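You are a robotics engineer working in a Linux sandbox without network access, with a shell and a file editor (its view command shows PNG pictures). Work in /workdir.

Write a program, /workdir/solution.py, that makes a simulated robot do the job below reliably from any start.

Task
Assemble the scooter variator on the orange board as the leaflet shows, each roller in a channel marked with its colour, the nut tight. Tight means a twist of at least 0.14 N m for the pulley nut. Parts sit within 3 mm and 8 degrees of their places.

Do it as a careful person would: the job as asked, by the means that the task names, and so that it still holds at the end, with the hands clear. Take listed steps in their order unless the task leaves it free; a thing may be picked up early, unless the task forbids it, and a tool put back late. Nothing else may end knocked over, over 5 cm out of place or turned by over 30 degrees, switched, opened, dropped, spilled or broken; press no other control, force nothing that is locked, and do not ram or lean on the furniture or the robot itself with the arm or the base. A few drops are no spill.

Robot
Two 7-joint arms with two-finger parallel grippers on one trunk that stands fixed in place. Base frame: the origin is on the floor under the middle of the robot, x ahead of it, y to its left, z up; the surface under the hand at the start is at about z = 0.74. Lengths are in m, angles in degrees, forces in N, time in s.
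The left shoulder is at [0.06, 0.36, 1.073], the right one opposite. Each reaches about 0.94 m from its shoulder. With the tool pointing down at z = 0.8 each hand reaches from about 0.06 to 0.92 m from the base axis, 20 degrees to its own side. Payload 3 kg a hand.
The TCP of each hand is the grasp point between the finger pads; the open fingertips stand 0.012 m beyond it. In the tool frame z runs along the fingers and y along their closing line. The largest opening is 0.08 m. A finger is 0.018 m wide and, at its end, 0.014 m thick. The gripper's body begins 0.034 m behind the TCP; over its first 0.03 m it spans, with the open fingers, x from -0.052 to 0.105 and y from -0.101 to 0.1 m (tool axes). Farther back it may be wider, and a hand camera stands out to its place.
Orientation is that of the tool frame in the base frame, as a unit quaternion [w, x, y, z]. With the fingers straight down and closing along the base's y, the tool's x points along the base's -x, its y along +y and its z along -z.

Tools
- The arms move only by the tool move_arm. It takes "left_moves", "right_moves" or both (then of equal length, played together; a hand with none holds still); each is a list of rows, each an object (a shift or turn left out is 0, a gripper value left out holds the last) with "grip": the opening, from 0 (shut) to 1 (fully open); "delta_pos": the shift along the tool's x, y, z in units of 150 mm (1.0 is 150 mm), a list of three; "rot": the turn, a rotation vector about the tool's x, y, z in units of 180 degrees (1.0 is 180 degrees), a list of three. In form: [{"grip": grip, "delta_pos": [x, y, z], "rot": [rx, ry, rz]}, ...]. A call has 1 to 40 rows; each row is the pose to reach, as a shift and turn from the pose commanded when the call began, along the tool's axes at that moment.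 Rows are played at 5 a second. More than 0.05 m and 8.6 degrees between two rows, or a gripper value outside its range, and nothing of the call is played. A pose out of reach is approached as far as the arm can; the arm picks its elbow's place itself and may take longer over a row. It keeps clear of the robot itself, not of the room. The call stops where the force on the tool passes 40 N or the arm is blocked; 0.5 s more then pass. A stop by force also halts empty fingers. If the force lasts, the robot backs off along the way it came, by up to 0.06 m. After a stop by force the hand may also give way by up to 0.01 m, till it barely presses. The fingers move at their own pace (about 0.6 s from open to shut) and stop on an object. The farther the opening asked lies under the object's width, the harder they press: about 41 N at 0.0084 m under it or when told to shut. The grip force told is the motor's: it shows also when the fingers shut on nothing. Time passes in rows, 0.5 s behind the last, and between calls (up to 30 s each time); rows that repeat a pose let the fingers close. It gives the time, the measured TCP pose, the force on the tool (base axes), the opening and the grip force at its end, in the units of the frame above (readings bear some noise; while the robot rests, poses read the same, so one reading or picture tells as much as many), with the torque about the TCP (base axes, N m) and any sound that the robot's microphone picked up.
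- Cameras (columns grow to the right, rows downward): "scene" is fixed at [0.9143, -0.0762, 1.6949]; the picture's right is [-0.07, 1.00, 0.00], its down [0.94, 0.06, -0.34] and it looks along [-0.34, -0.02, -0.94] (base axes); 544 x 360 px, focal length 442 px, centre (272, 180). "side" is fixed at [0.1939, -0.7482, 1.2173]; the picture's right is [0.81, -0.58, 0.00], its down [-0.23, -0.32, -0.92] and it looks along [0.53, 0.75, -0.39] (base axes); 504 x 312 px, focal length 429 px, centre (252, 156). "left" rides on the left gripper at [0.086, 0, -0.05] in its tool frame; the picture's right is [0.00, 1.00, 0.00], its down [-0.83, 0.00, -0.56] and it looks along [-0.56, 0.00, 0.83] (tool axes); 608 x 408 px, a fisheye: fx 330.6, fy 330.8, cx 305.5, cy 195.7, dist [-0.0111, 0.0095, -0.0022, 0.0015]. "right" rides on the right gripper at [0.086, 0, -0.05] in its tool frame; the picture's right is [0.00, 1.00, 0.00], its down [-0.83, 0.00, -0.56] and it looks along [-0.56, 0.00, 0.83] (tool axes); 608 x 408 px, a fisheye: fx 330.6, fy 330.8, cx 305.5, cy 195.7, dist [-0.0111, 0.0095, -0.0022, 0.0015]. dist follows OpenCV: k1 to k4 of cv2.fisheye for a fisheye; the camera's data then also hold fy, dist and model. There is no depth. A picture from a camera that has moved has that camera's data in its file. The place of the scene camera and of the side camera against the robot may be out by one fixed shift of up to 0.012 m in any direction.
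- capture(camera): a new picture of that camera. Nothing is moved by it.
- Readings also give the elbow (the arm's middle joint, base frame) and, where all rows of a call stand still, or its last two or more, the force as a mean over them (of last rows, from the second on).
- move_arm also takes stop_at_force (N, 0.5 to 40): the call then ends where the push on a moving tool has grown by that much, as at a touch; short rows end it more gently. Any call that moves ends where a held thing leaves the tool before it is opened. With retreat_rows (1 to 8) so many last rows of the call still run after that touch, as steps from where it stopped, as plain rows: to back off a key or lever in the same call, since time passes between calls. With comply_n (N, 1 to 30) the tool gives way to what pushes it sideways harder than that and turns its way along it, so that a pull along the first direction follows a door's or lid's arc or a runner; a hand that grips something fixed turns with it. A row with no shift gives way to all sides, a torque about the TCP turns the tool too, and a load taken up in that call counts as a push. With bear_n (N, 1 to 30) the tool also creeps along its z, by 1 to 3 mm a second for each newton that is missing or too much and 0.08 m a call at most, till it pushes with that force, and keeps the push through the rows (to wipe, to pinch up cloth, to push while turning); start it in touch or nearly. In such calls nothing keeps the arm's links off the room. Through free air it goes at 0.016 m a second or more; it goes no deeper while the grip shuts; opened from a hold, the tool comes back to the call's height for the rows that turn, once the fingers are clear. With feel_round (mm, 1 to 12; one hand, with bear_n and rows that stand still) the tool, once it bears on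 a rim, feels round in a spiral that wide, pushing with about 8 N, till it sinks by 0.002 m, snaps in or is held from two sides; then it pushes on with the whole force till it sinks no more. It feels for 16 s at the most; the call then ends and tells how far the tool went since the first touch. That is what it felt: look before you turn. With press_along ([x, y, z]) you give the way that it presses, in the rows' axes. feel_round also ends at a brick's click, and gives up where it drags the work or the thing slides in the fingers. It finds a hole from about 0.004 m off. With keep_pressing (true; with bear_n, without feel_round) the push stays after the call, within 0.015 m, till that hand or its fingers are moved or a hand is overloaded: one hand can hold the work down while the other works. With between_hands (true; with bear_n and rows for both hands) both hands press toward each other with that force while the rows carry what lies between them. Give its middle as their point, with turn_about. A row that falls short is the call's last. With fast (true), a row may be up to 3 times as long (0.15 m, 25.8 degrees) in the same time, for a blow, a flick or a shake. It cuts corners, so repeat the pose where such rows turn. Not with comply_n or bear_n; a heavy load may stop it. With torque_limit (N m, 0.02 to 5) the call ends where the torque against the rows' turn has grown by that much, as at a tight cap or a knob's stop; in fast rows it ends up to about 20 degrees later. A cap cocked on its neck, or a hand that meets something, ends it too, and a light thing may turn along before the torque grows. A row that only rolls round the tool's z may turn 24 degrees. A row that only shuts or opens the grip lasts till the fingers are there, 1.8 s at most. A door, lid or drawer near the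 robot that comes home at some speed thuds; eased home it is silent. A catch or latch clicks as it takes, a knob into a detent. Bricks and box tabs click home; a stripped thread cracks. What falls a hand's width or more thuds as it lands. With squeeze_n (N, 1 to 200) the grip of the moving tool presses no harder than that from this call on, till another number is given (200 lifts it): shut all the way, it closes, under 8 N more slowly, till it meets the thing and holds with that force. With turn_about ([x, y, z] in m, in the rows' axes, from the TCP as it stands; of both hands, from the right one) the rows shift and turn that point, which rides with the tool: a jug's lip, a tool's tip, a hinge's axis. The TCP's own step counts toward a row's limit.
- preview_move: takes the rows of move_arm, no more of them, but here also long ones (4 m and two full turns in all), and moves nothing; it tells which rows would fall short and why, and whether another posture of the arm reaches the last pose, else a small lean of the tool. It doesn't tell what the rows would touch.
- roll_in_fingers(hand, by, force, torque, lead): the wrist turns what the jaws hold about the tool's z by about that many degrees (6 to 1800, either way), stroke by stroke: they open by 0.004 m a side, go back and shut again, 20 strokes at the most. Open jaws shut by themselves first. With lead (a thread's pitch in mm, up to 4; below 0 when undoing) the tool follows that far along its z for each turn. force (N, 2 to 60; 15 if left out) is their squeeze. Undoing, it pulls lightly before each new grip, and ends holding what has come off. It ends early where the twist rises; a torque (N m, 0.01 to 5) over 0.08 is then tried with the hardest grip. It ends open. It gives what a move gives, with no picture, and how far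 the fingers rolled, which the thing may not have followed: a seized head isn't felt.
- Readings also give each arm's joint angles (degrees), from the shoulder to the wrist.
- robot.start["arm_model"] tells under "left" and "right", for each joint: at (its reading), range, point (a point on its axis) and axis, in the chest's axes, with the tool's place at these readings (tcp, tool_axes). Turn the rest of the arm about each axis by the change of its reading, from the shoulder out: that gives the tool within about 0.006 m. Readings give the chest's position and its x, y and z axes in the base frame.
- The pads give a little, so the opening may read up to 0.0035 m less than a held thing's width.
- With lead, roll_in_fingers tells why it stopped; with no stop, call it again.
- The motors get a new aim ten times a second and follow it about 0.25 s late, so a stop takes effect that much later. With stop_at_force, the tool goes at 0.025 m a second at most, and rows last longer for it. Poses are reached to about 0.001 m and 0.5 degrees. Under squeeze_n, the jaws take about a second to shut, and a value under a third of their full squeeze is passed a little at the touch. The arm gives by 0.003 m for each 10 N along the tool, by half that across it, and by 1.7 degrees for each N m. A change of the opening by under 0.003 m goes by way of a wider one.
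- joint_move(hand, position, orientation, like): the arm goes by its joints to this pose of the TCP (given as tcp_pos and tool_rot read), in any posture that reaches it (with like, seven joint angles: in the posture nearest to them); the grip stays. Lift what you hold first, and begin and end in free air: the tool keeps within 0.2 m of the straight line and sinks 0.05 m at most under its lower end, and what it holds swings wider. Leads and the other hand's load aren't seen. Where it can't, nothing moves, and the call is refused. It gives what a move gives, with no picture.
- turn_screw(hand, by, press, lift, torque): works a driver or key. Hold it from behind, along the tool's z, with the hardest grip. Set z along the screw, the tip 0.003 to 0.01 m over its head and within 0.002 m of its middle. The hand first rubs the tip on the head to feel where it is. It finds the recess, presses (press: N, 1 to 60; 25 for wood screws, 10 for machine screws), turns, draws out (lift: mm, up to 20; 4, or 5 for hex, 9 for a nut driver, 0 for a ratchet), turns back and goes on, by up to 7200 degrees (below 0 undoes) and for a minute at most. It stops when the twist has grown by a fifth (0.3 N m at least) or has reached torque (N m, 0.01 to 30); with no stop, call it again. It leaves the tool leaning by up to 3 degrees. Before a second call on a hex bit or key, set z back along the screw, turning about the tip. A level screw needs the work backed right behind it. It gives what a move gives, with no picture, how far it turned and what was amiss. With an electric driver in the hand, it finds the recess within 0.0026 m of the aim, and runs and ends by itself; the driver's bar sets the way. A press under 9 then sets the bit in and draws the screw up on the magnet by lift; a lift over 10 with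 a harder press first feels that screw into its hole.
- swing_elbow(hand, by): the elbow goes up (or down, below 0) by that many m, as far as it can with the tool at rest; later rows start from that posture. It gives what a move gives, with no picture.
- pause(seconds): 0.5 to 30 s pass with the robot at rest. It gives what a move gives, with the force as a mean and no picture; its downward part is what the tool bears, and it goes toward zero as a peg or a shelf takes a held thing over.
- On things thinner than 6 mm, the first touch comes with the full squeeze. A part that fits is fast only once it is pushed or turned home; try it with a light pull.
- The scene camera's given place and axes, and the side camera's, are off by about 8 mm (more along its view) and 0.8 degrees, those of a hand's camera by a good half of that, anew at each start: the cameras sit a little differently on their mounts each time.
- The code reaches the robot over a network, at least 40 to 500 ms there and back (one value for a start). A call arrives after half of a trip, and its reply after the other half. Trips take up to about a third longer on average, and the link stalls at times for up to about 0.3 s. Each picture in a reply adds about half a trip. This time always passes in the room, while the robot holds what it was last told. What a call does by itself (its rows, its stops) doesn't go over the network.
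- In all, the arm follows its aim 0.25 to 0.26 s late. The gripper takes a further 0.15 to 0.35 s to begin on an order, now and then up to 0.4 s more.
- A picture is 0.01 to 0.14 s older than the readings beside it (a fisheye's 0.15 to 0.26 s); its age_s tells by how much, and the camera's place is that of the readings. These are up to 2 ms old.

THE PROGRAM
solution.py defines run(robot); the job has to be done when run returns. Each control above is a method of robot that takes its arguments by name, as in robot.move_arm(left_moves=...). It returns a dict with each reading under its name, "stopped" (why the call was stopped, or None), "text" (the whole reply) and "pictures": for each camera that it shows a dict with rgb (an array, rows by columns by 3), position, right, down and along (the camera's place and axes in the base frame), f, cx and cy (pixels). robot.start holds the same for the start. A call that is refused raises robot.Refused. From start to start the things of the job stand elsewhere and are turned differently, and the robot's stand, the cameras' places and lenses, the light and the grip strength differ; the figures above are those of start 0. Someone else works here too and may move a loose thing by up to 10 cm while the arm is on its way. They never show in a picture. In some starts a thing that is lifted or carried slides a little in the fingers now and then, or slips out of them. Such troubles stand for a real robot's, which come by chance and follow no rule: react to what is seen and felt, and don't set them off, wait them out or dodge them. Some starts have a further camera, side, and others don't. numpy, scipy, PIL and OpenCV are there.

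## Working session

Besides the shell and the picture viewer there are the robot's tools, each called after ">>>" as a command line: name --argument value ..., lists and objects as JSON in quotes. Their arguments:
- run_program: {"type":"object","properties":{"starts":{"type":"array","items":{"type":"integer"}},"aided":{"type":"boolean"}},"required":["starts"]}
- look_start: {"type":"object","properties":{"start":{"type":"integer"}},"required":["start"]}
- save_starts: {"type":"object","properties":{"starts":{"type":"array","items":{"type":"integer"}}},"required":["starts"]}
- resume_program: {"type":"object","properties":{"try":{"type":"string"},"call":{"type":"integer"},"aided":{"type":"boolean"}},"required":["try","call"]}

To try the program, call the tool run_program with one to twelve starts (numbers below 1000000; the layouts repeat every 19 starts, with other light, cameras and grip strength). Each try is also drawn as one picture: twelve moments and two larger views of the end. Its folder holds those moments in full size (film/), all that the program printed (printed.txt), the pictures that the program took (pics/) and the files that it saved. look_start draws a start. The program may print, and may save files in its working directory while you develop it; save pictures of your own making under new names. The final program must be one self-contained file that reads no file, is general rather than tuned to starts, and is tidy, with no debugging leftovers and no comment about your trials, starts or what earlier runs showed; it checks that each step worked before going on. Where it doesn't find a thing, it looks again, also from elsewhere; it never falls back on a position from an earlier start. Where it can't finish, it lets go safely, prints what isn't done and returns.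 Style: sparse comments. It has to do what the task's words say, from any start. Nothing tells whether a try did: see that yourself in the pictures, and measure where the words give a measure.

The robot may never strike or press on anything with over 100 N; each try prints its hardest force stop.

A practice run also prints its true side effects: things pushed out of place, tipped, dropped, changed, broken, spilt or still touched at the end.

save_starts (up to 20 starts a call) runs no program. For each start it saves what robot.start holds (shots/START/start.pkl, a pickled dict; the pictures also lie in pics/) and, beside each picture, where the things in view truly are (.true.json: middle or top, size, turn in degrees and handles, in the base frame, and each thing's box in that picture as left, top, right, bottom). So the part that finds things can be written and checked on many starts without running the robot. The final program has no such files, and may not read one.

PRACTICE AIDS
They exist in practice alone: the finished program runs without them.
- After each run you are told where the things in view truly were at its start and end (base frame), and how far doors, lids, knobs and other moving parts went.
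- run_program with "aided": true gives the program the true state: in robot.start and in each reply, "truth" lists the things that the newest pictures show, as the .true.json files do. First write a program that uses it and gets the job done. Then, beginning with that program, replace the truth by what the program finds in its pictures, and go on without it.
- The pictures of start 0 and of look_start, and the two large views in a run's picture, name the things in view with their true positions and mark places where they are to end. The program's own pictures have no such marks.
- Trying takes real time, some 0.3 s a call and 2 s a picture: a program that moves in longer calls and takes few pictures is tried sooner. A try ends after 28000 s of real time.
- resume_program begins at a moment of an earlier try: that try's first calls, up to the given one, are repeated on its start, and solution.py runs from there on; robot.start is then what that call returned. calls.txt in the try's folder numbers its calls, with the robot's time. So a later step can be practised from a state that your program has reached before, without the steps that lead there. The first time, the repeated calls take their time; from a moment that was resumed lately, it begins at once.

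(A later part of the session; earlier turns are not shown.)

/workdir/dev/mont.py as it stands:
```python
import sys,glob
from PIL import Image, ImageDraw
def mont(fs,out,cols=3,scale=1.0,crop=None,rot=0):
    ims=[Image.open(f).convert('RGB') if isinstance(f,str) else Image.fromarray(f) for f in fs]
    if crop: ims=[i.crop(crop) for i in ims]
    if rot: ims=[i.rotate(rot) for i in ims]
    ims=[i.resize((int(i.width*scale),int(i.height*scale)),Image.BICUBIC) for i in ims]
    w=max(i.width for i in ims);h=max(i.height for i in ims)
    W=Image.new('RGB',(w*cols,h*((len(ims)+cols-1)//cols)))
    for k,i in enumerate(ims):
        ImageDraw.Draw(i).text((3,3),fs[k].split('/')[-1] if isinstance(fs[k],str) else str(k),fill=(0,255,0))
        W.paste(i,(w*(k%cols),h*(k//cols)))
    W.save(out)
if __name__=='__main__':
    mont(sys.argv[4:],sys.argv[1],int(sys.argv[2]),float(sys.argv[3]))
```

```bash
cd /workdir
python3 -c "
import sys; sys.path.insert(0,'dev')
from mont import *; import pickle
o=pickle.load(open('runs/007_start16/out.pkl','rb'))
o2=pickle.load(open('runs/007_start17/out.pkl','rb'))
mont([o[i][3]['rgb'] for i in (0,1,2,4,6,7)]+[o2[i][3]['rgb'] for i in (1,8,9)],'pics/a.png',3,1,None,180)
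"
```

```text
(no output)
```

View /workdir/pics/a.png

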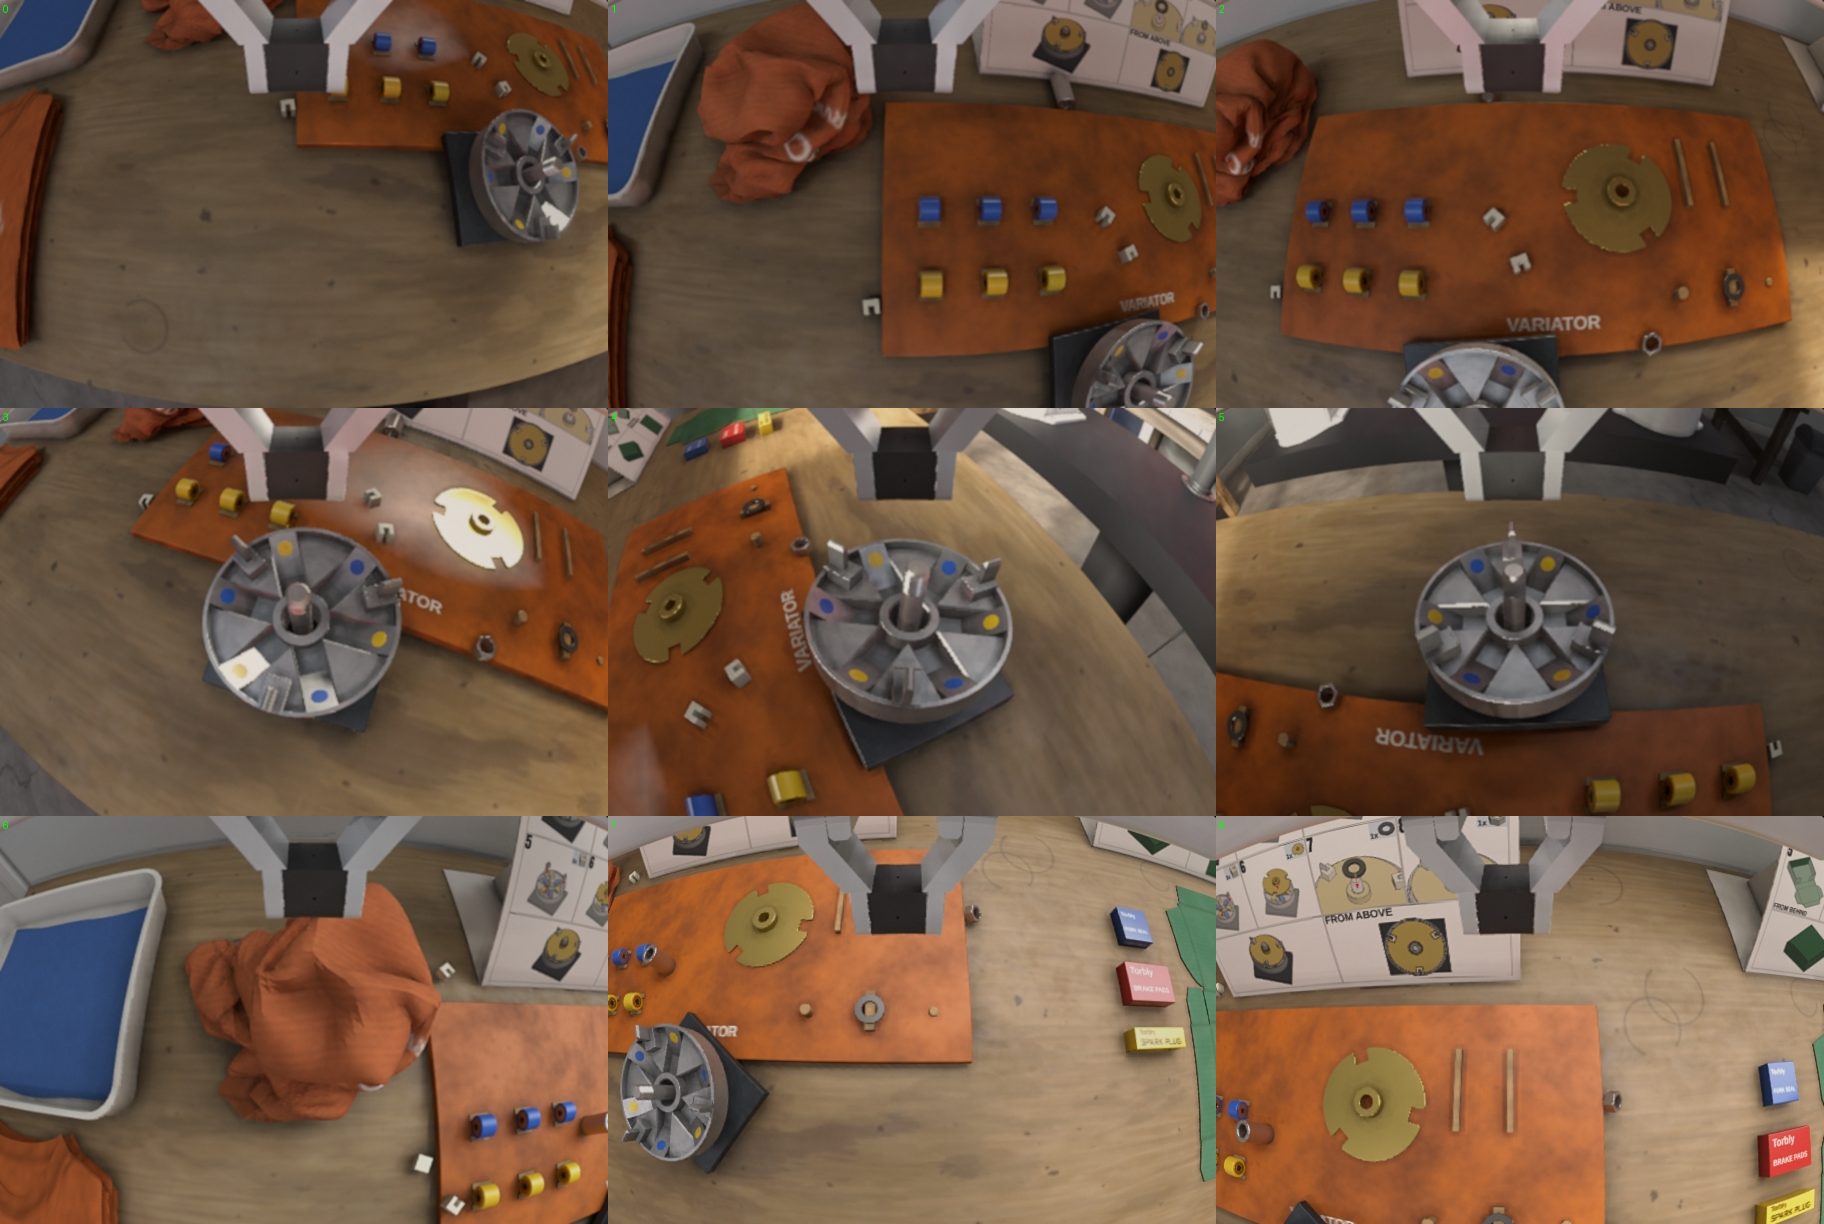

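```bash
cd /workdir
mkdir -p dev/src; cat > dev/src/1_geometry.py <<'EOF'
"""Assembles a scooter variator: rollers, sleeve, slide guides, ramp plate, washer and nut.

Every part is found in the hand cameras' pictures by fitting its edges, and is checked in the
fingers and again in its seat. Poses are 4 x 4 matrices in metres; shapes are drawn in millimetres.
"""
import re
from functools import cached_property

import cv2
import numpy as np

MM = 0.001
X, Y, Z = EYE = np.eye(3)
TABLE = 0.74
BOARD_TOP = TABLE + 0.012


def unit(v):
    return v / np.maximum(np.linalg.norm(v, axis=-1, keepdims=True), 1e-12)


def rotation(vector):
    return cv2.Rodrigues(np.array(vector, float))[0]


def rotation_vector(R):
    return cv2.Rodrigues(np.array(R, float))[0].ravel()


def turn(axis, degrees):
    return rotation(np.asarray(axis) * np.radians(degrees))


def frame(R=EYE, p=(0, 0, 0)):
    T = np.eye(4)
    T[:3, :3], T[:3, 3] = R, p
    return T


def shifted(T, by):
    return frame(T[:3, :3], T[:3, 3] + by)


def inverse(T):
    return frame(T[:3, :3].T, -T[:3, :3].T @ T[:3, 3])


def apply(T, points):
    return points @ T[:3, :3].T + T[:3, 3]


def distance(A, B):
    return np.linalg.norm(A[:3, 3] - B[:3, 3])


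def angle(a, b):
    return np.degrees(np.arccos(np.clip(unit(a) @ unit(b), -1, 1)))


def swing(a, b):
    """The smallest rotation that takes direction a to direction b."""
    return turn(unit(np.cross(a, b)), angle(a, b))


def grid(*axes):
    return np.stack(np.meshgrid(*axes, indexing="ij"), -1).reshape(-1, len(axes))


def span(low, high, step):
    return np.linspace(low, high, int(np.ceil((high - low) / step)) + 1)


# ---------------------------------------------------------------- shapes

class Tube:
    def __init__(self, inner, outer, bottom, top):
        self.inner, self.outer, self.bottom, self.top = inner * MM, outer * MM, bottom * MM, top * MM

    def blocks(self, points, eye, grow):
        d = eye - points
        dz = np.where(np.abs(d[:, 2]) < 1e-9, 1e-9, d[:, 2])
        a, b = (self.bottom - grow - points[:, 2]) / dz, (self.top + grow - points[:, 2]) / dz
        near, far = np.maximum(np.minimum(a, b), 0), np.minimum(np.maximum(a, b), 1)
        p, d = points[:, :2], d[:, :2]
        closest = np.clip(-(p * d).sum(1) / ((d * d).sum(1) + 1e-12), near, far)
        least, first, last = (np.hypot(*(p + d * t[:, None]).T) for t in (closest, near, far))
        return (near < far) & (least < self.outer + grow) & (np.maximum(first, last) > self.inner - grow)

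    def cloud(self, step):
        rings = [(r, z) for r in span(self.inner, self.outer, step) for z in (self.bottom, self.top)]
        rings += [(self.outer, z) for z in span(self.bottom, self.top, step)]
        angles = [span(0, 2 * np.pi, step / max(r, step)) for r, _ in rings]
        return np.vstack([np.c_[r * np.cos(a), r * np.sin(a), np.full(len(a), z)]
                          for (r, z), a in zip(rings, angles)])


class Box:
    def __init__(self, xs, ys, zs, yaw=0):
        self.low, self.high = np.sort(np.array([xs, ys, zs], float), axis=1).T * MM
        self.R = turn(Z, yaw)

    def blocks(self, points, eye, grow):
        p, d = points @ self.R, (eye - points) @ self.R
        d = np.where(np.abs(d) < 1e-9, 1e-9, d)
        a, b = (self.low - grow - p) / d, (self.high + grow - p) / d
        return np.maximum(np.minimum(a, b).max(1), 0) < np.minimum(np.maximum(a, b).min(1), 1)

    def cloud(self, step):
        axes = [span(low, high, step) for low, high in zip(self.low, self.high)]
        faces = [grid(*[a[[0, -1]] if i == k else a for i, a in enumerate(axes)]) for k in range(3)]
        return np.vstack(faces) @ self.R.T


def line(a, b, step=2.5):
    """Edge samples as rows of (point, tangent)."""
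    a, b = np.array(a, float), np.array(b, float)
    n = max(2, round(np.linalg.norm(b - a) / step))
    s = (np.arange(n)[:, None] + 0.75) / (n + 0.5)
    return np.hstack([(a + (b - a) * s) * MM, np.tile(unit(b - a), (n, 1))])


def circle(r, z, step=2.5):
    a = np.linspace(0, 2 * np.pi, round(2 * np.pi * r / step), endpoint=False)
    return np.c_[r * MM * np.cos(a), r * MM * np.sin(a), np.full(len(a), z * MM), -np.sin(a), np.cos(a), 0 * a]


def polygon(corners, z, step=2.5):
    return np.vstack([line((*a, z), (*b, z), step) for a, b in zip(corners, corners[1:] + corners[:1])])


def prism(corners, bottom, top):
    uprights = [line((*c, bottom), (*c, top)) for c in corners]
    return np.vstack([polygon(corners, bottom), polygon(corners, top)] + uprights)


def placed(edges, T):
    return np.hstack([apply(T, edges[:, :3]), edges[:, 3:] @ T[:3, :3].T])


def around(edges, yaws):
    return np.vstack([placed(np.vstack(edges), frame(turn(Z, yaw))) for yaw in yaws])


class Shape:
    """Solids for sight lines and clearance, sharp edges, and barrels (radius, bottom, top) for outlines."""

    def __init__(self, solids, edges=(np.zeros((0, 6)),), barrels=()):
        self.solids, self.edges, self.barrels = solids, np.vstack(edges), barrels

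    @cached_property
    def cloud(self):
        return np.vstack([s.cloud(1.2 * MM) for s in self.solids]).astype(np.float32)

    @cached_property
    def sparse_cloud(self):
        return np.vstack([s.cloud(4 * MM) for s in self.solids])

    @cached_property
    def radius(self):
        return np.linalg.norm(self.sparse_cloud, axis=1).max()

    def hides(self, pose, points, eye, grow):
        back = inverse(pose)
        points, eye = apply(back, points), apply(back, eye)
        hidden = np.zeros(len(points), bool)
        for solid in self.solids:
            hidden |= solid.blocks(points, eye, grow)
        return hidden

    def outline(self, pose, eye):
        """The edges that the shape itself leaves in sight of the eye, in the base frame."""
        local = apply(inverse(pose), eye)
        edges = [self.edges]
        for r, bottom, top in self.barrels:
            if np.hypot(*local[:2]) > 2 * r * MM:
                for side in (1, -1):
                    a = np.arctan2(local[1], local[0]) + side * np.arccos(r * MM / np.hypot(*local[:2]))
                    edges.append(line((r * np.cos(a), r * np.sin(a), bottom), (r * np.cos(a), r * np.sin(a), top)))
        edges = placed(np.vstack(edges), pose)
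        return edges[~self.hides(pose, edges[:, :3], eye, -0.15 * MM)]


def ring(inner, outer, half):
    edges = [circle(r, z) for r in (inner, outer) for z in (-half, half)]
    return Shape([Tube(inner, outer, -half, half)], edges, [(outer, -half, half)])


THIRDS = (0, 120, 240)
SIXTHS = range(30, 390, 60)
MARK = frame(turn(Y, -37.6), (53 * MM, 0, 63.3 * MM))
SHAFT_TOP = 104 * MM


def pulley_shape():
    """The origin is under the middle of the stand, and x points to the rib that is square to it."""
    channel = [placed(circle(4.6, 0), MARK)]
    rib = [line((43, -7.2, 73), (43, 7.2, 73), 4), line((52, 0, 90), (64, 0, 90), 4)]
    for s in (1, -1):
        channel += [line((20, s * 10.2, 60), (48, s * 10.2, 60), 4), line((50, s * 10.2, 61), (61, s * 10.2, 69.3), 4)]
        rib += [line((44, s * 7.2, 72), (64, s * 7.2, 72), 4)]
        rib += [line((r, s * 2.1, 73), (r, s * 2.1, 87), 4) for r in (51, 64)]
    edges = [circle(64.9, 70, 4), circle(61.9, 70, 4), circle(19, 62, 4), circle(13.3, 62, 4), circle(5.3, 104, 3),
             around(channel, SIXTHS), around(rib, THIRDS),
             polygon([(65, 65), (-65, 65), (-65, -65), (65, -65)], 14, 8)]
    solids = [Box((-65, 65), (-65, 65), (0, 14)), Tube(0, 64.9, 40, 60), Tube(61.9, 64.9, 60, 70),
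              Tube(13.3, 19, 60, 62), Tube(0, 6.9, 60, 102.5), Tube(0, 5.3, 102.5, 104)]
    for yaw in THIRDS:
        solids += [Box((43, 64), (-7.2, 7.2), (60, 72), yaw), Box((51, 64), (-2.1, 2.1), (72, 88.5), yaw)]
    return Shape(solids, edges, [(6.9, 64, 100)])


def guide_shape():
    """The slot opens toward +x."""
    corners = [(-6.6, -7.2), (6.6, -7.2), (6.6, -2.7), (-0.9, -2.7), (-0.9, 2.7), (6.6, 2.7), (6.6, 7.2), (-6.6, 7.2)]
    solids = [Box((-6.6, -0.9), (-7.2, 7.2), (-7.5, 7.5))]
    solids += [Box((-6.6, 6.6), (s * 2.7, s * 7.2), (-7.5, 7.5)) for s in (1, -1)]
    return Shape(solids, [prism(corners, -7.5, 7.5)])


def plate_shape():
    """The origin is in the middle of the underside, and x points to a notch."""
    rim = circle(58.5, 3, 4)
    bearing = np.degrees(np.arctan2(rim[:, 1], rim[:, 0]))
    notch = [line((43.9, -7.8, 3), (43.9, 7.8, 3), 2)] + [line((43.9, y, 3), (55.5, y, 3), 2) for y in (-7.8, 7.8)]
    edges = [rim[np.abs((bearing + 60) % 120 - 60) > 11], around(notch, THIRDS), circle(14.7, 13), circle(7.3, 13)]
    return Shape([Tube(7.3, 58.5, 0, 3), Tube(7.3, 14.7, 3, 13)], edges, [(14.7, 4, 12)])


def nut_shape():
    """x points to a corner."""
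    corners = [(10.85 * np.cos(a), 10.85 * np.sin(a)) for a in np.arange(6) * np.pi / 3]
    return Shape([Tube(7.05, 9.5, -5.4, 5.4)] + [Box((7.05, 9.4), (-5.4, 5.4), (-5.4, 5.4), yaw) for yaw in SIXTHS],
                 [prism(corners, -5.4, 5.4), circle(7.05, 5.4), circle(7.05, -5.4)])


def board_shape():
    """The origin is in the middle of the top face, the long side runs along y; with its pegs, rails and cradles."""
    solids = [Box((-90, -80), (-130, -120), (0, 14)), Box((-89, -81), (-254, -246), (0, 5)),
              Box((-104, -66), (-194.5, -185.5), (0, 9))]
    solids += [Box((3, 87), (y - 3, y + 3), (0, 9)) for y in (-200, -150)]
    solids += [Box((x + s - 2.5, x + s + 2.5), (y - 11, y + 11), (0, 3))
               for x in (-70, 0) for y in (129, 187, 245) for s in (-10, 10)]
    return Shape(solids, [polygon(BOARD_CORNERS, 0, 8)])


BOARD_CORNERS = [(135, 290), (-135, 290), (-135, -290), (135, -290)]
PULLEY, GUIDE, PLATE, NUT, BOARD = pulley_shape(), guide_shape(), plate_shape(), nut_shape(), board_shape()
ROLLER, SLEEVE, WASHER = ring(4.5, 11.5, 9), ring(7.9, 12, 22), ring(7.7, 14.4, 1.5)


def fingers(gap):
    half = gap / MM / 2
    return Shape([box for s in (1, -1) for box in (
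        Box((-9, 9), (s * half, s * (half + 14)), (-7, 12)),
        Box((-10, 10), (s * half, s * (half + 20)), (-18, -7)),
        Box((-10.5, 10.5), (s * (half + 4), s * (half + 27)), (-36, -18)))])


class Body:
    def __init__(self, shape, pose):
        self.shape, self.pose = shape, pose

    @property
    def place(self):
        return self.pose[:3, 3]
EOF
cat > dev/src/2_vision.py <<'EOF'


# ---------------------------------------------------------------- pictures

NOMINAL_MOUNT = frame(np.array([[0, -0.8269, -0.5624], [1, 0, 0], [0, -0.5624, 0.8269]]), (0.086, 0, -0.05))
BINS = 8
LOOSE = np.array([0.01, 0.01, 0.01, 0.3, 0.3, 0.3])


class View:
    """A hand camera's picture. Its mount is shared with the arm, so a later calibration holds for it too."""

    def __init__(self, picture, tool, gap, mount):
        self.rgb = np.ascontiguousarray(picture["rgb"][..., :3])
        self.focal = np.array([picture["f"], picture.get("fy", picture["f"])])
        self.centre = np.array([picture["cx"], picture["cy"]])
        self.dist = picture.get("dist")
        self.size = np.array(self.rgb.shape[1::-1])
        self.tool, self.mount = tool, mount
        self.fingers = Body(fingers(gap), tool)

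    @property
    def camera(self):
        return self.tool @ self.mount

    @property
    def eye(self):
        return self.camera[:3, 3]

    def pixels(self, local):
        r = np.hypot(local[..., 0], local[..., 1]) + 1e-12
        theta = np.arctan2(r, local[..., 2])
        if self.dist is None:
            bent = np.tan(np.minimum(theta, 1.5))
        else:
            bent = theta * np.polyval([*self.dist[::-1], 1], np.minimum(theta * theta, 2))
        return local[..., :2] * (bent / r)[..., None] * self.focal + self.centre

    def project(self, points):
        return self.pixels(apply(inverse(self.camera), points))

    def sees(self, points, others=(), border=4):
        uv = self.project(points)
        seen = ((uv > border) & (uv < self.size - 1 - border)).all(1)
        eye = self.eye
        if seen.any():
            seen &= ~self.fingers.shape.hides(self.tool, points, eye, 0.6 * MM)
            middle = points.mean(0)
            extent = np.linalg.norm(points - middle, axis=1).max()
            for body in others:
                if np.linalg.norm(np.cross(body.place - eye, unit(middle - eye))) < body.shape.radius + extent:
                    seen &= ~body.shape.hides(body.pose, points, eye, -0.3 * MM)
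        return seen

    def sample(self, uv, image=None):
        uv = np.asarray(uv, np.float32)
        return cv2.remap(self.rgb if image is None else image, uv[..., 0], uv[..., 1], cv2.INTER_LINEAR,
                         borderMode=cv2.BORDER_REPLICATE)

    def colours(self, points):
        return self.sample(self.project(points)[None])[0].astype(float)

    @cached_property
    def unhidden(self):
        """A mask of the pixels that don't show the fingers."""
        mask = np.full(self.rgb.shape[:2], 255, np.uint8)
        for solid in self.fingers.shape.solids:
            corners = self.project(apply(self.tool, grid(*np.c_[solid.low - 2 * MM, solid.high + 2 * MM])))
            cv2.fillConvexPoly(mask, cv2.convexHull(np.clip(corners, -2000, 2000).astype(np.int32)), 0)
        mask[[0, -1]] = mask[:, [0, -1]] = 0
        return mask

    @cached_property
    def responses(self):
        """For each of BINS directions, how clearly an edge with that normal passes near each pixel."""
        image = cv2.GaussianBlur(self.rgb.astype(np.float32), (0, 0), 0.7)
        level = cv2.blur(image.max(2), (5, 5))[..., None] + 25
        gx, gy = (cv2.Sobel(image, cv2.CV_32F, *d, scale=1 / 8) / level for d in ((1, 0), (0, 1)))
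        xx, xy, yy = (gx * gx).sum(2), (gx * gy).sum(2), (gy * gy).sum(2)
        strength = np.sqrt(xx + yy) + 1e-6
        crest = np.clip(3 * strength / cv2.dilate(strength, np.ones((3, 3))) - 1.7, 0, 1)
        weight = crest / (strength + 0.04) / strength
        maps = []
        for a in np.arange(BINS) * 2 * np.pi / BINS:
            agreement = np.maximum((xx - yy) * np.cos(a) + 2 * xy * np.sin(a) - 0.4 * strength ** 2, 0) / 0.6
            response = cv2.dilate((255 * agreement * weight).astype(np.uint8), np.ones((3, 3)))
            maps.append(cv2.GaussianBlur(response, (0, 0), 0.8))
        return np.array(maps)

    def normals(self, edges):
        uv = self.project(edges[:, :3])
        along = unit(self.project(edges[:, :3] + edges[:, 3:] * 1e-4) - uv)
        return uv, np.c_[-along[:, 1], along[:, 0]]

    def edge_offsets(self, uv, normal, width):
        """How far along each normal the picture has an edge, in pixels, and how clear it is (0 to 1)."""
        steps = np.arange(-width - 1.5, width + 1.51, 0.5)
        path = uv[:, None] + steps[:, None] * normal[:, None]
        along = np.c_[normal[:, 1], -normal[:, 0]][:, None]
        image = self.rgb.astype(np.float32)
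        left, middle, right = (self.sample(path + k * along, image) for k in (-1, 0, 1))
        profile = (left + middle + right) / 3
        level = (profile[:, 3:] + profile[:, :-3]).max(2) / 2 + 25
        slope = np.linalg.norm(profile[:, 3:] - profile[:, :-3], axis=2) / 1.5
        sideways = np.linalg.norm((right - left)[:, 2:-1] + (right - left)[:, 1:-2], axis=2) / 4
        clear = np.maximum(slope - sideways, 0) / level
        clear = (clear ** 2 / (clear ** 2 + 0.03 ** 2))[:, 1:-1]
        steps = (steps[3:] + steps[:-3])[1:-1] / 2
        before, here, after = slope[:, :-2], slope[:, 1:-1], slope[:, 2:]
        merit = (here >= before) * (here >= after) * clear * np.exp(-0.5 * (steps / width) ** 2)
        best = np.arange(len(uv)), merit.argmax(1)
        bend = np.minimum(before[best] - 2 * here[best] + after[best], -1e-6)
        offset = steps[best[1]] + np.clip(0.25 * (before[best] - after[best]) / bend, -0.25, 0.25)
        return offset, clear[best] * (merit[best] > 0)


class Fit:
    """A pose, the share of its visible edges that the pictures show, and how many edge samples were visible."""

    def __init__(self, pose, quality=0.0, count=0):
        self.pose, self.quality, self.count = pose, quality, count

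    @property
    def evidence(self):
        return (self.quality - 0.3) * self.count


def visible_edges(shape, pose, view, others):
    edges = shape.outline(pose, view.eye)
    edges = edges[np.abs((unit(edges[:, :3] - view.eye) * edges[:, 3:]).sum(1)) < 0.95]
    return edges[view.sees(edges[:, :3], others)] if len(edges) else edges


def refine(shape, start, views, others=(), widths=(4, 2.5, 1.5, 1.5), spread=LOOSE, axes=EYE):
    """Moves the shape onto the pictures' edges; spread says how far it may stray from start, along the axes."""
    x, pose, fit = np.zeros(6), start, Fit(start)
    for width in widths:
        slopes, offsets, weights = [], [], []
        for view in views:
            edges = visible_edges(shape, pose, view, others)
            if len(edges) < 4:
                continue
            uv, normal = view.normals(edges)
            offset, weight = view.edge_offsets(uv, normal, width)
            pull = np.stack([((view.project(edges[:, :3] + 1e-4 * a) - uv) * normal).sum(1) for a in axes.T], 1) / 1e-4
            slopes.append(np.hstack([pull, np.cross((edges[:, :3] - pose[:3, 3]) @ axes, pull)]))
            offsets.append(offset)
            weights.append(weight)
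        if not slopes:
            return Fit(pose)
        J, offset, weight = np.vstack(slopes), np.concatenate(offsets), np.concatenate(weights)
        step = np.zeros(6)
        for scale in (width, width / 2, width / 3, width / 3):
            w = weight / (1 + ((offset - J @ step) / scale) ** 2) ** 2
            step = np.linalg.solve((J.T * w) @ J + np.diag(spread ** -2), (J.T * w) @ offset - x / spread ** 2)
        x += step
        pose = frame(rotation(axes @ step[3:]) @ pose[:3, :3], start[:3, 3] + axes @ x[:3])
        fit = Fit(pose, np.mean(weight * np.exp(-0.5 * ((offset - J @ step) / 0.8) ** 2)), len(offset))
    return fit


def scan(shape, poses, shifts, views, others=(), keep=3, thin=1):
    """Tries each pose at each shift and returns the few that meet the most edges."""
    poses = list(poses)
    scores = np.zeros((len(poses), len(shifts)), np.float32)
    for view in views:
        place = poses[0][:3, 3]
        moves = np.round(view.project(place + shifts) - view.project(place)).astype(np.int32)
        moves = moves[:, 1] * view.size[0] + moves[:, 0]
        outlines = [shape.outline(pose, view.eye)[::thin] for pose in poses]
        owner = np.repeat(np.arange(len(poses)), [len(o) for o in outlines])
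        edges = np.vstack(outlines)
        seen = view.sees(edges[:, :3], others)
        if not seen.any():
            continue
        uv, normal = view.normals(edges[seen])
        bins = np.round(np.arctan2(normal[:, 1], normal[:, 0]) / np.pi * BINS).astype(np.int32) % BINS
        uv = np.round(uv).astype(np.int32)
        index = (bins * view.size[1] + uv[:, 1]) * view.size[0] + uv[:, 0]
        for k in range(len(poses)):
            mine = index[owner[seen] == k]
            scores[k] += view.responses.take(mine[:, None] + moves, mode="clip").sum(0) / 255 - 0.25 * len(mine)
    order = np.argsort(-scores.max(1))[:keep]
    return [shifted(poses[k], shifts[scores[k].argmax()]) for k in order]


def best_fit(shape, poses, views, others=(), **options):
    return max((refine(shape, pose, views, others, **options) for pose in poses), key=lambda fit: fit.evidence)


class Sheet:
    """A level grid over the table, to lay pictures out on."""

    def __init__(self, low, high, step):
        self.low, self.step = np.array(low, float), step
        self.xs, self.ys = (np.arange(a, b, step) for a, b in zip(low, high))
        self.shape = len(self.xs), len(self.ys)

    def pixels(self, view, z):
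        points = grid(self.xs, self.ys, [z])
        uv = view.project(points).reshape(*self.shape, 2)
        return uv, (view.sample(uv, view.unhidden) > 250).astype(np.float32)

    def peaks(self, values, apart, count):
        size = 2 * round(apart / self.step) + 1
        rows, columns = np.nonzero((values == cv2.dilate(values, np.ones((size, size)))) & (values > 0))
        order = np.argsort(-values[rows, columns])[:count]
        return [(np.array([self.xs[i], self.ys[j]]), values[i, j]) for i, j in zip(rows[order], columns[order])]


WORKSPACE = (0.26, -0.62), (1.0, 0.62)


def find_discs(views, radius, z, count, area=WORKSPACE):
    """The likeliest middles of level circles of that radius at that height."""
    sheet = Sheet(*area, 2 * MM)
    n = round(radius / sheet.step) + 5
    u, v = np.mgrid[-n:n + 1, -n:n + 1].astype(np.float32)
    band = np.exp(-0.5 * ((np.hypot(u, v) - radius / sheet.step) / 1.5) ** 2)
    bearing = 2 * np.arctan2(v, u)
    total = np.zeros(sheet.shape, np.float32)
    for view in views:
        uv, seen = sheet.pixels(view, z)
        image = view.sample(uv, cv2.GaussianBlur(view.rgb, (0, 0), 0.8)).astype(np.float32)
        level = cv2.blur(image.max(2), (5, 5))[..., None] + 25
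        gu, gv = (cv2.Sobel(image, cv2.CV_32F, *d, scale=1 / 8) / level for d in ((0, 1), (1, 0)))
        weight = cv2.erode(seen, np.ones((3, 3))) / ((gu * gu + gv * gv).sum(2) + 0.05 ** 2)
        total += cv2.filter2D((gu * gu - gv * gv).sum(2) * weight, -1, band * np.cos(bearing))
        total += cv2.filter2D(2 * (gu * gv).sum(2) * weight, -1, band * np.sin(bearing))
    return [np.append(xy, z) for xy, _ in sheet.peaks(total, 0.02, count)]


def nearby(place, reach):
    return place[:2] - reach, place[:2] + reach


def clearest(views, place, count, others=()):
    """The views that show a place best."""
    probes = place + np.vstack([EYE, -EYE[:2]]) * 8 * MM
    views = [v for v in views if v.sees(probes, others, border=10).mean() > 0.7]
    return sorted(views, key=lambda v: np.linalg.norm(v.eye - place))[:count]


def level_shifts(reach, step, heights=(0,)):
    return grid(span(-reach, reach, step), span(-reach, reach, step), heights)


def find_pulley(views, shape=PULLEY, others=(), area=WORKSPACE):
    best = Fit(np.eye(4))
    for rim in find_discs(views, 63.5 * MM, BOARD_TOP + 68 * MM, 3, area):
        near = clearest(views, rim, 2, others) or views[-2:]
        poses = [frame(turn(Z, yaw), rim - 68 * MM * Z) for yaw in range(0, 120, 5)]
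        starts = scan(shape, poses, level_shifts(8 * MM, 2 * MM, (-6 * MM, 2 * MM)), near, others, keep=3, thin=2)
        fit = best_fit(shape, starts, near, others, widths=(8, 6, 4, 3, 2, 1.5), spread=LOOSE * 2)
        sixths = [fit.pose @ frame(turn(Z, yaw)) for yaw in range(0, 360, 60)]
        fit = best_fit(shape, sixths, near, others, widths=(2, 1.5))
        if fit.count > 100 and fit.quality > best.quality:
            best = fit
        if best.quality > 0.5:
            break
    return best


def calibrate(mount, views, poses):
    """Corrects the camera's mount so that the pulley, as fitted in each view alone, stands in one place.

    Returns the pulley's pose and the largest error that remains, in pixels.
    """
    marks = np.vstack([circle(60, 66, 60)[:, :3], [[0, 0, 0.1], [0, 0, 0.05]]])
    seen = [view.project(apply(pose, marks)) for view, pose in zip(views, poses)]
    pose = poses[-1]

    def nudged(T, x):
        return T @ frame(rotation(x[3:]), x[:3])

    def errors(x):
        points = apply(nudged(pose, x[6:]), marks)
        cameras = [view.tool @ nudged(mount, x[:6]) for view in views]
        return np.concatenate([(v.pixels(apply(inverse(c), points)) - uv).ravel() for v, c, uv in zip(views, cameras, seen)])

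    x = np.zeros(12)
    for _ in range(6):
        e = errors(x)
        J = np.stack([(errors(x + 1e-5 * d) - e) / 1e-5 for d in np.eye(12)], 1)
        x -= np.linalg.solve(J.T @ J + 100 * np.diag([1] * 6 + [0] * 6), J.T @ e)
    return nudged(mount, x[:6]), nudged(pose, x[6:]), np.abs(errors(x)).max()
EOF
cat > dev/lib.py <<'EOF'
import glob,pickle,sys,time
sys.path.insert(0,'/workdir/dev')
for f in sorted(glob.glob('/workdir/dev/src/*.py')): exec(compile(open(f).read(),f,'exec'),globals())
from mont import mont
np.set_printoptions(precision=2,suppress=True,linewidth=170)
cv2.setNumThreads(1)
def qR(q):
    w,x,y,z=np.array(q)/np.linalg.norm(q)
    return np.array([[1-2*(y*y+z*z),2*(x*y-w*z),2*(x*z+w*y)],[2*(x*y+w*z),1-2*(x*x+z*z),2*(y*z-w*x)],[2*(x*z-w*y),2*(y*z+w*x),1-2*(x*x+y*y)]])
def load(run):
    o=pickle.load(open(f'/workdir/runs/{run}/out.pkl','rb')); M={h:NOMINAL_MOUNT.copy() for h in('left','right')}; V=[]
    for e in o:
        n,h,r,p=e[:4]
        v=View(p,frame(qR(r[h+'_tool_rot']),r[h+'_tcp_pos']),r[h+'_finger_gap'],M[h]); v.name=n; v.hand=h; v.truth=e[4] if len(e)>4 else r.get('truth'); V.append(v)
    return V,M
def overlay(view,bodies,scale=2,box=None,others=()):
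    im=cv2.resize(view.rgb,None,fx=scale,fy=scale,interpolation=cv2.INTER_CUBIC)
    for b in bodies:
        e=visible_edges(b.shape,b.pose,view,others)
        if len(e):
            for u in view.project(e[:,:3]): cv2.circle(im,tuple(np.round((u+.5)*scale-.5).astype(int).tolist()),1,(0,255,0),-1)
    if box:
        c=(view.project(bodies[0].place)*scale).astype(int); b=box*scale; im=cv2.copyMakeBorder(im,2*b,2*b,2*b,2*b,cv2.BORDER_CONSTANT); c=np.clip(c,-b,view.size*scale+b)+2*b
        im=im[c[1]-b:c[1]+b,c[0]-b:c[0]+b]
    return np.ascontiguousarray(im[::-1,::-1])
def yawof(T): return np.degrees(np.arctan2(T[1,0],T[0,0]))
EOF
cat > dev/t1.py <<'EOF'
from lib import *
for st in (0,1,3,5,7,9,11,12,15,16,17,29):
    V,M=load(f'007_start{st}'); t=time.time()
    for h in M:
        S=[v for v in V if v.hand==h and v.name=='survey']; C=[v for v in V if v.hand==h and v.name=='calib']
        f0=find_pulley(S)
        T=[t for t in C[-1].truth if t['name']=='variator pulley'][0]
        fs=[find_pulley([v],area=nearby(np.array(T['centre']),0.15)) for v in C]
        ref=fs[-1].pose
        ps=[min((f.pose@frame(turn(Z,a)) for a in THIRDS),key=lambda p:angle(p[:3,0],ref[:3,0])) for f in fs]
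        m,p,e=calibrate(M[h],C,ps); M[h][:]=m
        f=refine(PULLEY,p,C)
        print(st,h,f'{f0.quality:.2f}',np.round((f0.pose[:2,3]-T['centre'][:2])*1000),np.array([f.quality for f in fs]),np.array([(yawof(f.pose)-T['yaw'])%360 for f in fs]).round(),f'err {e:.2f} q {f.quality:.2f}',apply(p,np.array([0,0,0.052]))*1000,T['centre'],f'tilt {angle(p[:3,2],Z):.1f}',f'{time.time()-t:.1f}s')
EOF
cd dev; python3 t1.py
```

```text
0 left 0.72 [0. 0.] [0.67 0.66 0.7  0.71] [ 30. 270. 270. 270.] err 0.52 q 0.68 [ 750.7  -102.37  805.53] [0.751, -0.102, 0.804] tilt 0.1 4.5s
0 right 0.69 [1. 1.] [0.68 0.67 0.69 0.72] [150. 270. 270. 270.] err 0.28 q 0.69 [ 750.88 -102.28  803.72] [0.751, -0.102, 0.804] tilt 0.2 10.3s
1 left 0.68 [-3.  2.] [0.7  0.64 0.67 0.72] [270. 270. 270.  30.] err 0.27 q 0.68 [730.86 -61.98 804.61] [0.731, -0.062, 0.804] tilt 0.1 5.5s
1 right 0.55 [-5. -1.] [0.69 0.64 0.68 0.7 ] [270.  30. 270. 150.] err 0.64 q 0.67 [730.86 -62.07 805.39] [0.731, -0.062, 0.804] tilt 0.1 10.7s
3 left 0.72 [-3.  0.] [0.69 0.7  0.7  0.71] [270. 270. 270. 270.] err 0.27 q 0.70 [ 534.02 -103.96  803.17] [0.534, -0.104, 0.804] tilt 0.0 4.4s
3 right 0.62 [-1.  7.] [0.7  0.68 0.71 0.71] [270. 270. 271. 270.] err 0.63 q 0.70 [ 534.01 -104.08  804.12] [0.534, -0.104, 0.804] tilt 0.1 9.1s
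5 left 0.67 [ 2. -0.] [0.62 0.6  0.63 0.64] [151. 150. 270. 151.] err 0.52 q 0.61 [ 560.96 -102.16  799.43] [0.561, -0.102, 0.799] tilt 5.4 4.9s
5 right 0.61 [ 6. -4.] [0.62 0.4  0.59 0.62] [ 30. 150. 270. 150.] err 1.23 q 0.52 [ 561.22 -102.3   802.74] [0.561, -0.102, 0.799] tilt 5.0 11.0s
7 left 0.71 [-6.  1.] [0.71 0.67 0.71 0.73] [270. 270. 270. 270.] err 0.53 q 0.70 [702.02  34.15 804.08] [0.702, 0.034, 0.804] tilt 0.2 5.8s
7 right 0.58 [-7.  6.] [0.66 0.58 0.67 0.69] [270. 150. 270. 270.] err 0.30 q 0.65 [702.1   34.24 802.49] [0.702, 0.034, 0.804] tilt 0.1 10.5s
9 left 0.60 [-2.  1.] [0.7  0.71 0.69 0.74] [269. 270. 269. 269.] err 0.78 q 0.70 [553.32  27.04 802.76] [0.553, 0.027, 0.802] tilt 2.2 4.2s
9 right 0.77 [ 1. -0.] [0.73 0.71 0.72 0.73] [270. 270.  30. 270.] err 0.30 q 0.72 [553.24  27.12 801.48] [0.553, 0.027, 0.802] tilt 2.1 7.9s
11 left 0.32 [-4. -5.] [0.66 0.64 0.64 0.7 ] [270. 269. 269. 269.] err 0.62 q 0.65 [730.88  94.56 803.96] [0.731, 0.095, 0.804] tilt 0.1 6.8s
11 right 0.71 [ 2. -1.] [0.71 0.66 0.69 0.68] [150. 270. 269. 149.] err 0.44 q 0.67 [730.87  94.69 803.78] [0.731, 0.095, 0.804] tilt 0.1 11.4s
12 left 0.70 [-1.  3.] [0.71 0.65 0.68 0.71] [270. 270. 270. 270.] err 0.46 q 0.69 [688.97 -89.74 802.85] [0.689, -0.09, 0.804] tilt 0.1 3.9s
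12 right 0.53 [-0. -0.] [0.7  0.73 0.67 0.73] [269. 269.  29. 269.] err 0.38 q 0.71 [689.14 -89.73 803.62] [0.689, -0.09, 0.804] tilt 0.1 8.1s
15 left 0.64 [  6. -66.] [0.66 0.63 0.34 0.67] [264.  30. 268. 270.] err 21.99 q 0.23 [555.59 -66.92 692.59] [0.586, -0.021, 0.801] tilt 0.6 4.9s
15 right 0.59 [8. 1.] [0.64 0.63 0.62 0.64] [ 30. 270. 270. 270.] err 0.53 q 0.63 [585.8  -20.97 799.39] [0.586, -0.021, 0.801] tilt 7.0 9.3s
16 left 0.58 [8. 2.] [0.63 0.4  0.65 0.67] [270. 270. 270.  30.] err 1.79 q 0.53 [546.5  107.93 800.87] [0.546, 0.108, 0.799] tilt 6.1 5.7s
16 right 0.53 [11.  6.] [0.61 0.57 0.3  0.35] [269. 150. 274. 269.] err 6.67 q 0.35 [548.84 108.02 808.16] [0.546, 0.108, 0.799] tilt 4.0 11.4s
17 left 0.72 [ 5. -4.] [0.69 0.62 0.67 0.65] [270. 150. 270.  30.] err 0.44 q 0.65 [ 452.55 -102.69  797.37] [0.452, -0.103, 0.799] tilt 4.9 5.3s
17 right 0.72 [3. 3.] [0.72 0.69 0.3  0.72] [270. 269. 149. 149.] err 9.53 q 0.45 [ 453.26 -103.73  802.95] [0.452, -0.103, 0.799] tilt 3.2 11.7s
29 left 0.65 [ 2. -4.] [0.67 0.64 0.63 0.69] [270. 270. 270. 270.] err 0.41 q 0.65 [629.98  95.28 804.47] [0.63, 0.095, 0.804] tilt 0.1 5.1s
29 right 0.74 [-3.  2.] [0.72 0.69 0.72 0.73] [270. 270. 270. 270.] err 0.27 q 0.71 [630.04  95.26 803.83] [0.63, 0.095, 0.804] tilt 0.2 9.2s
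```

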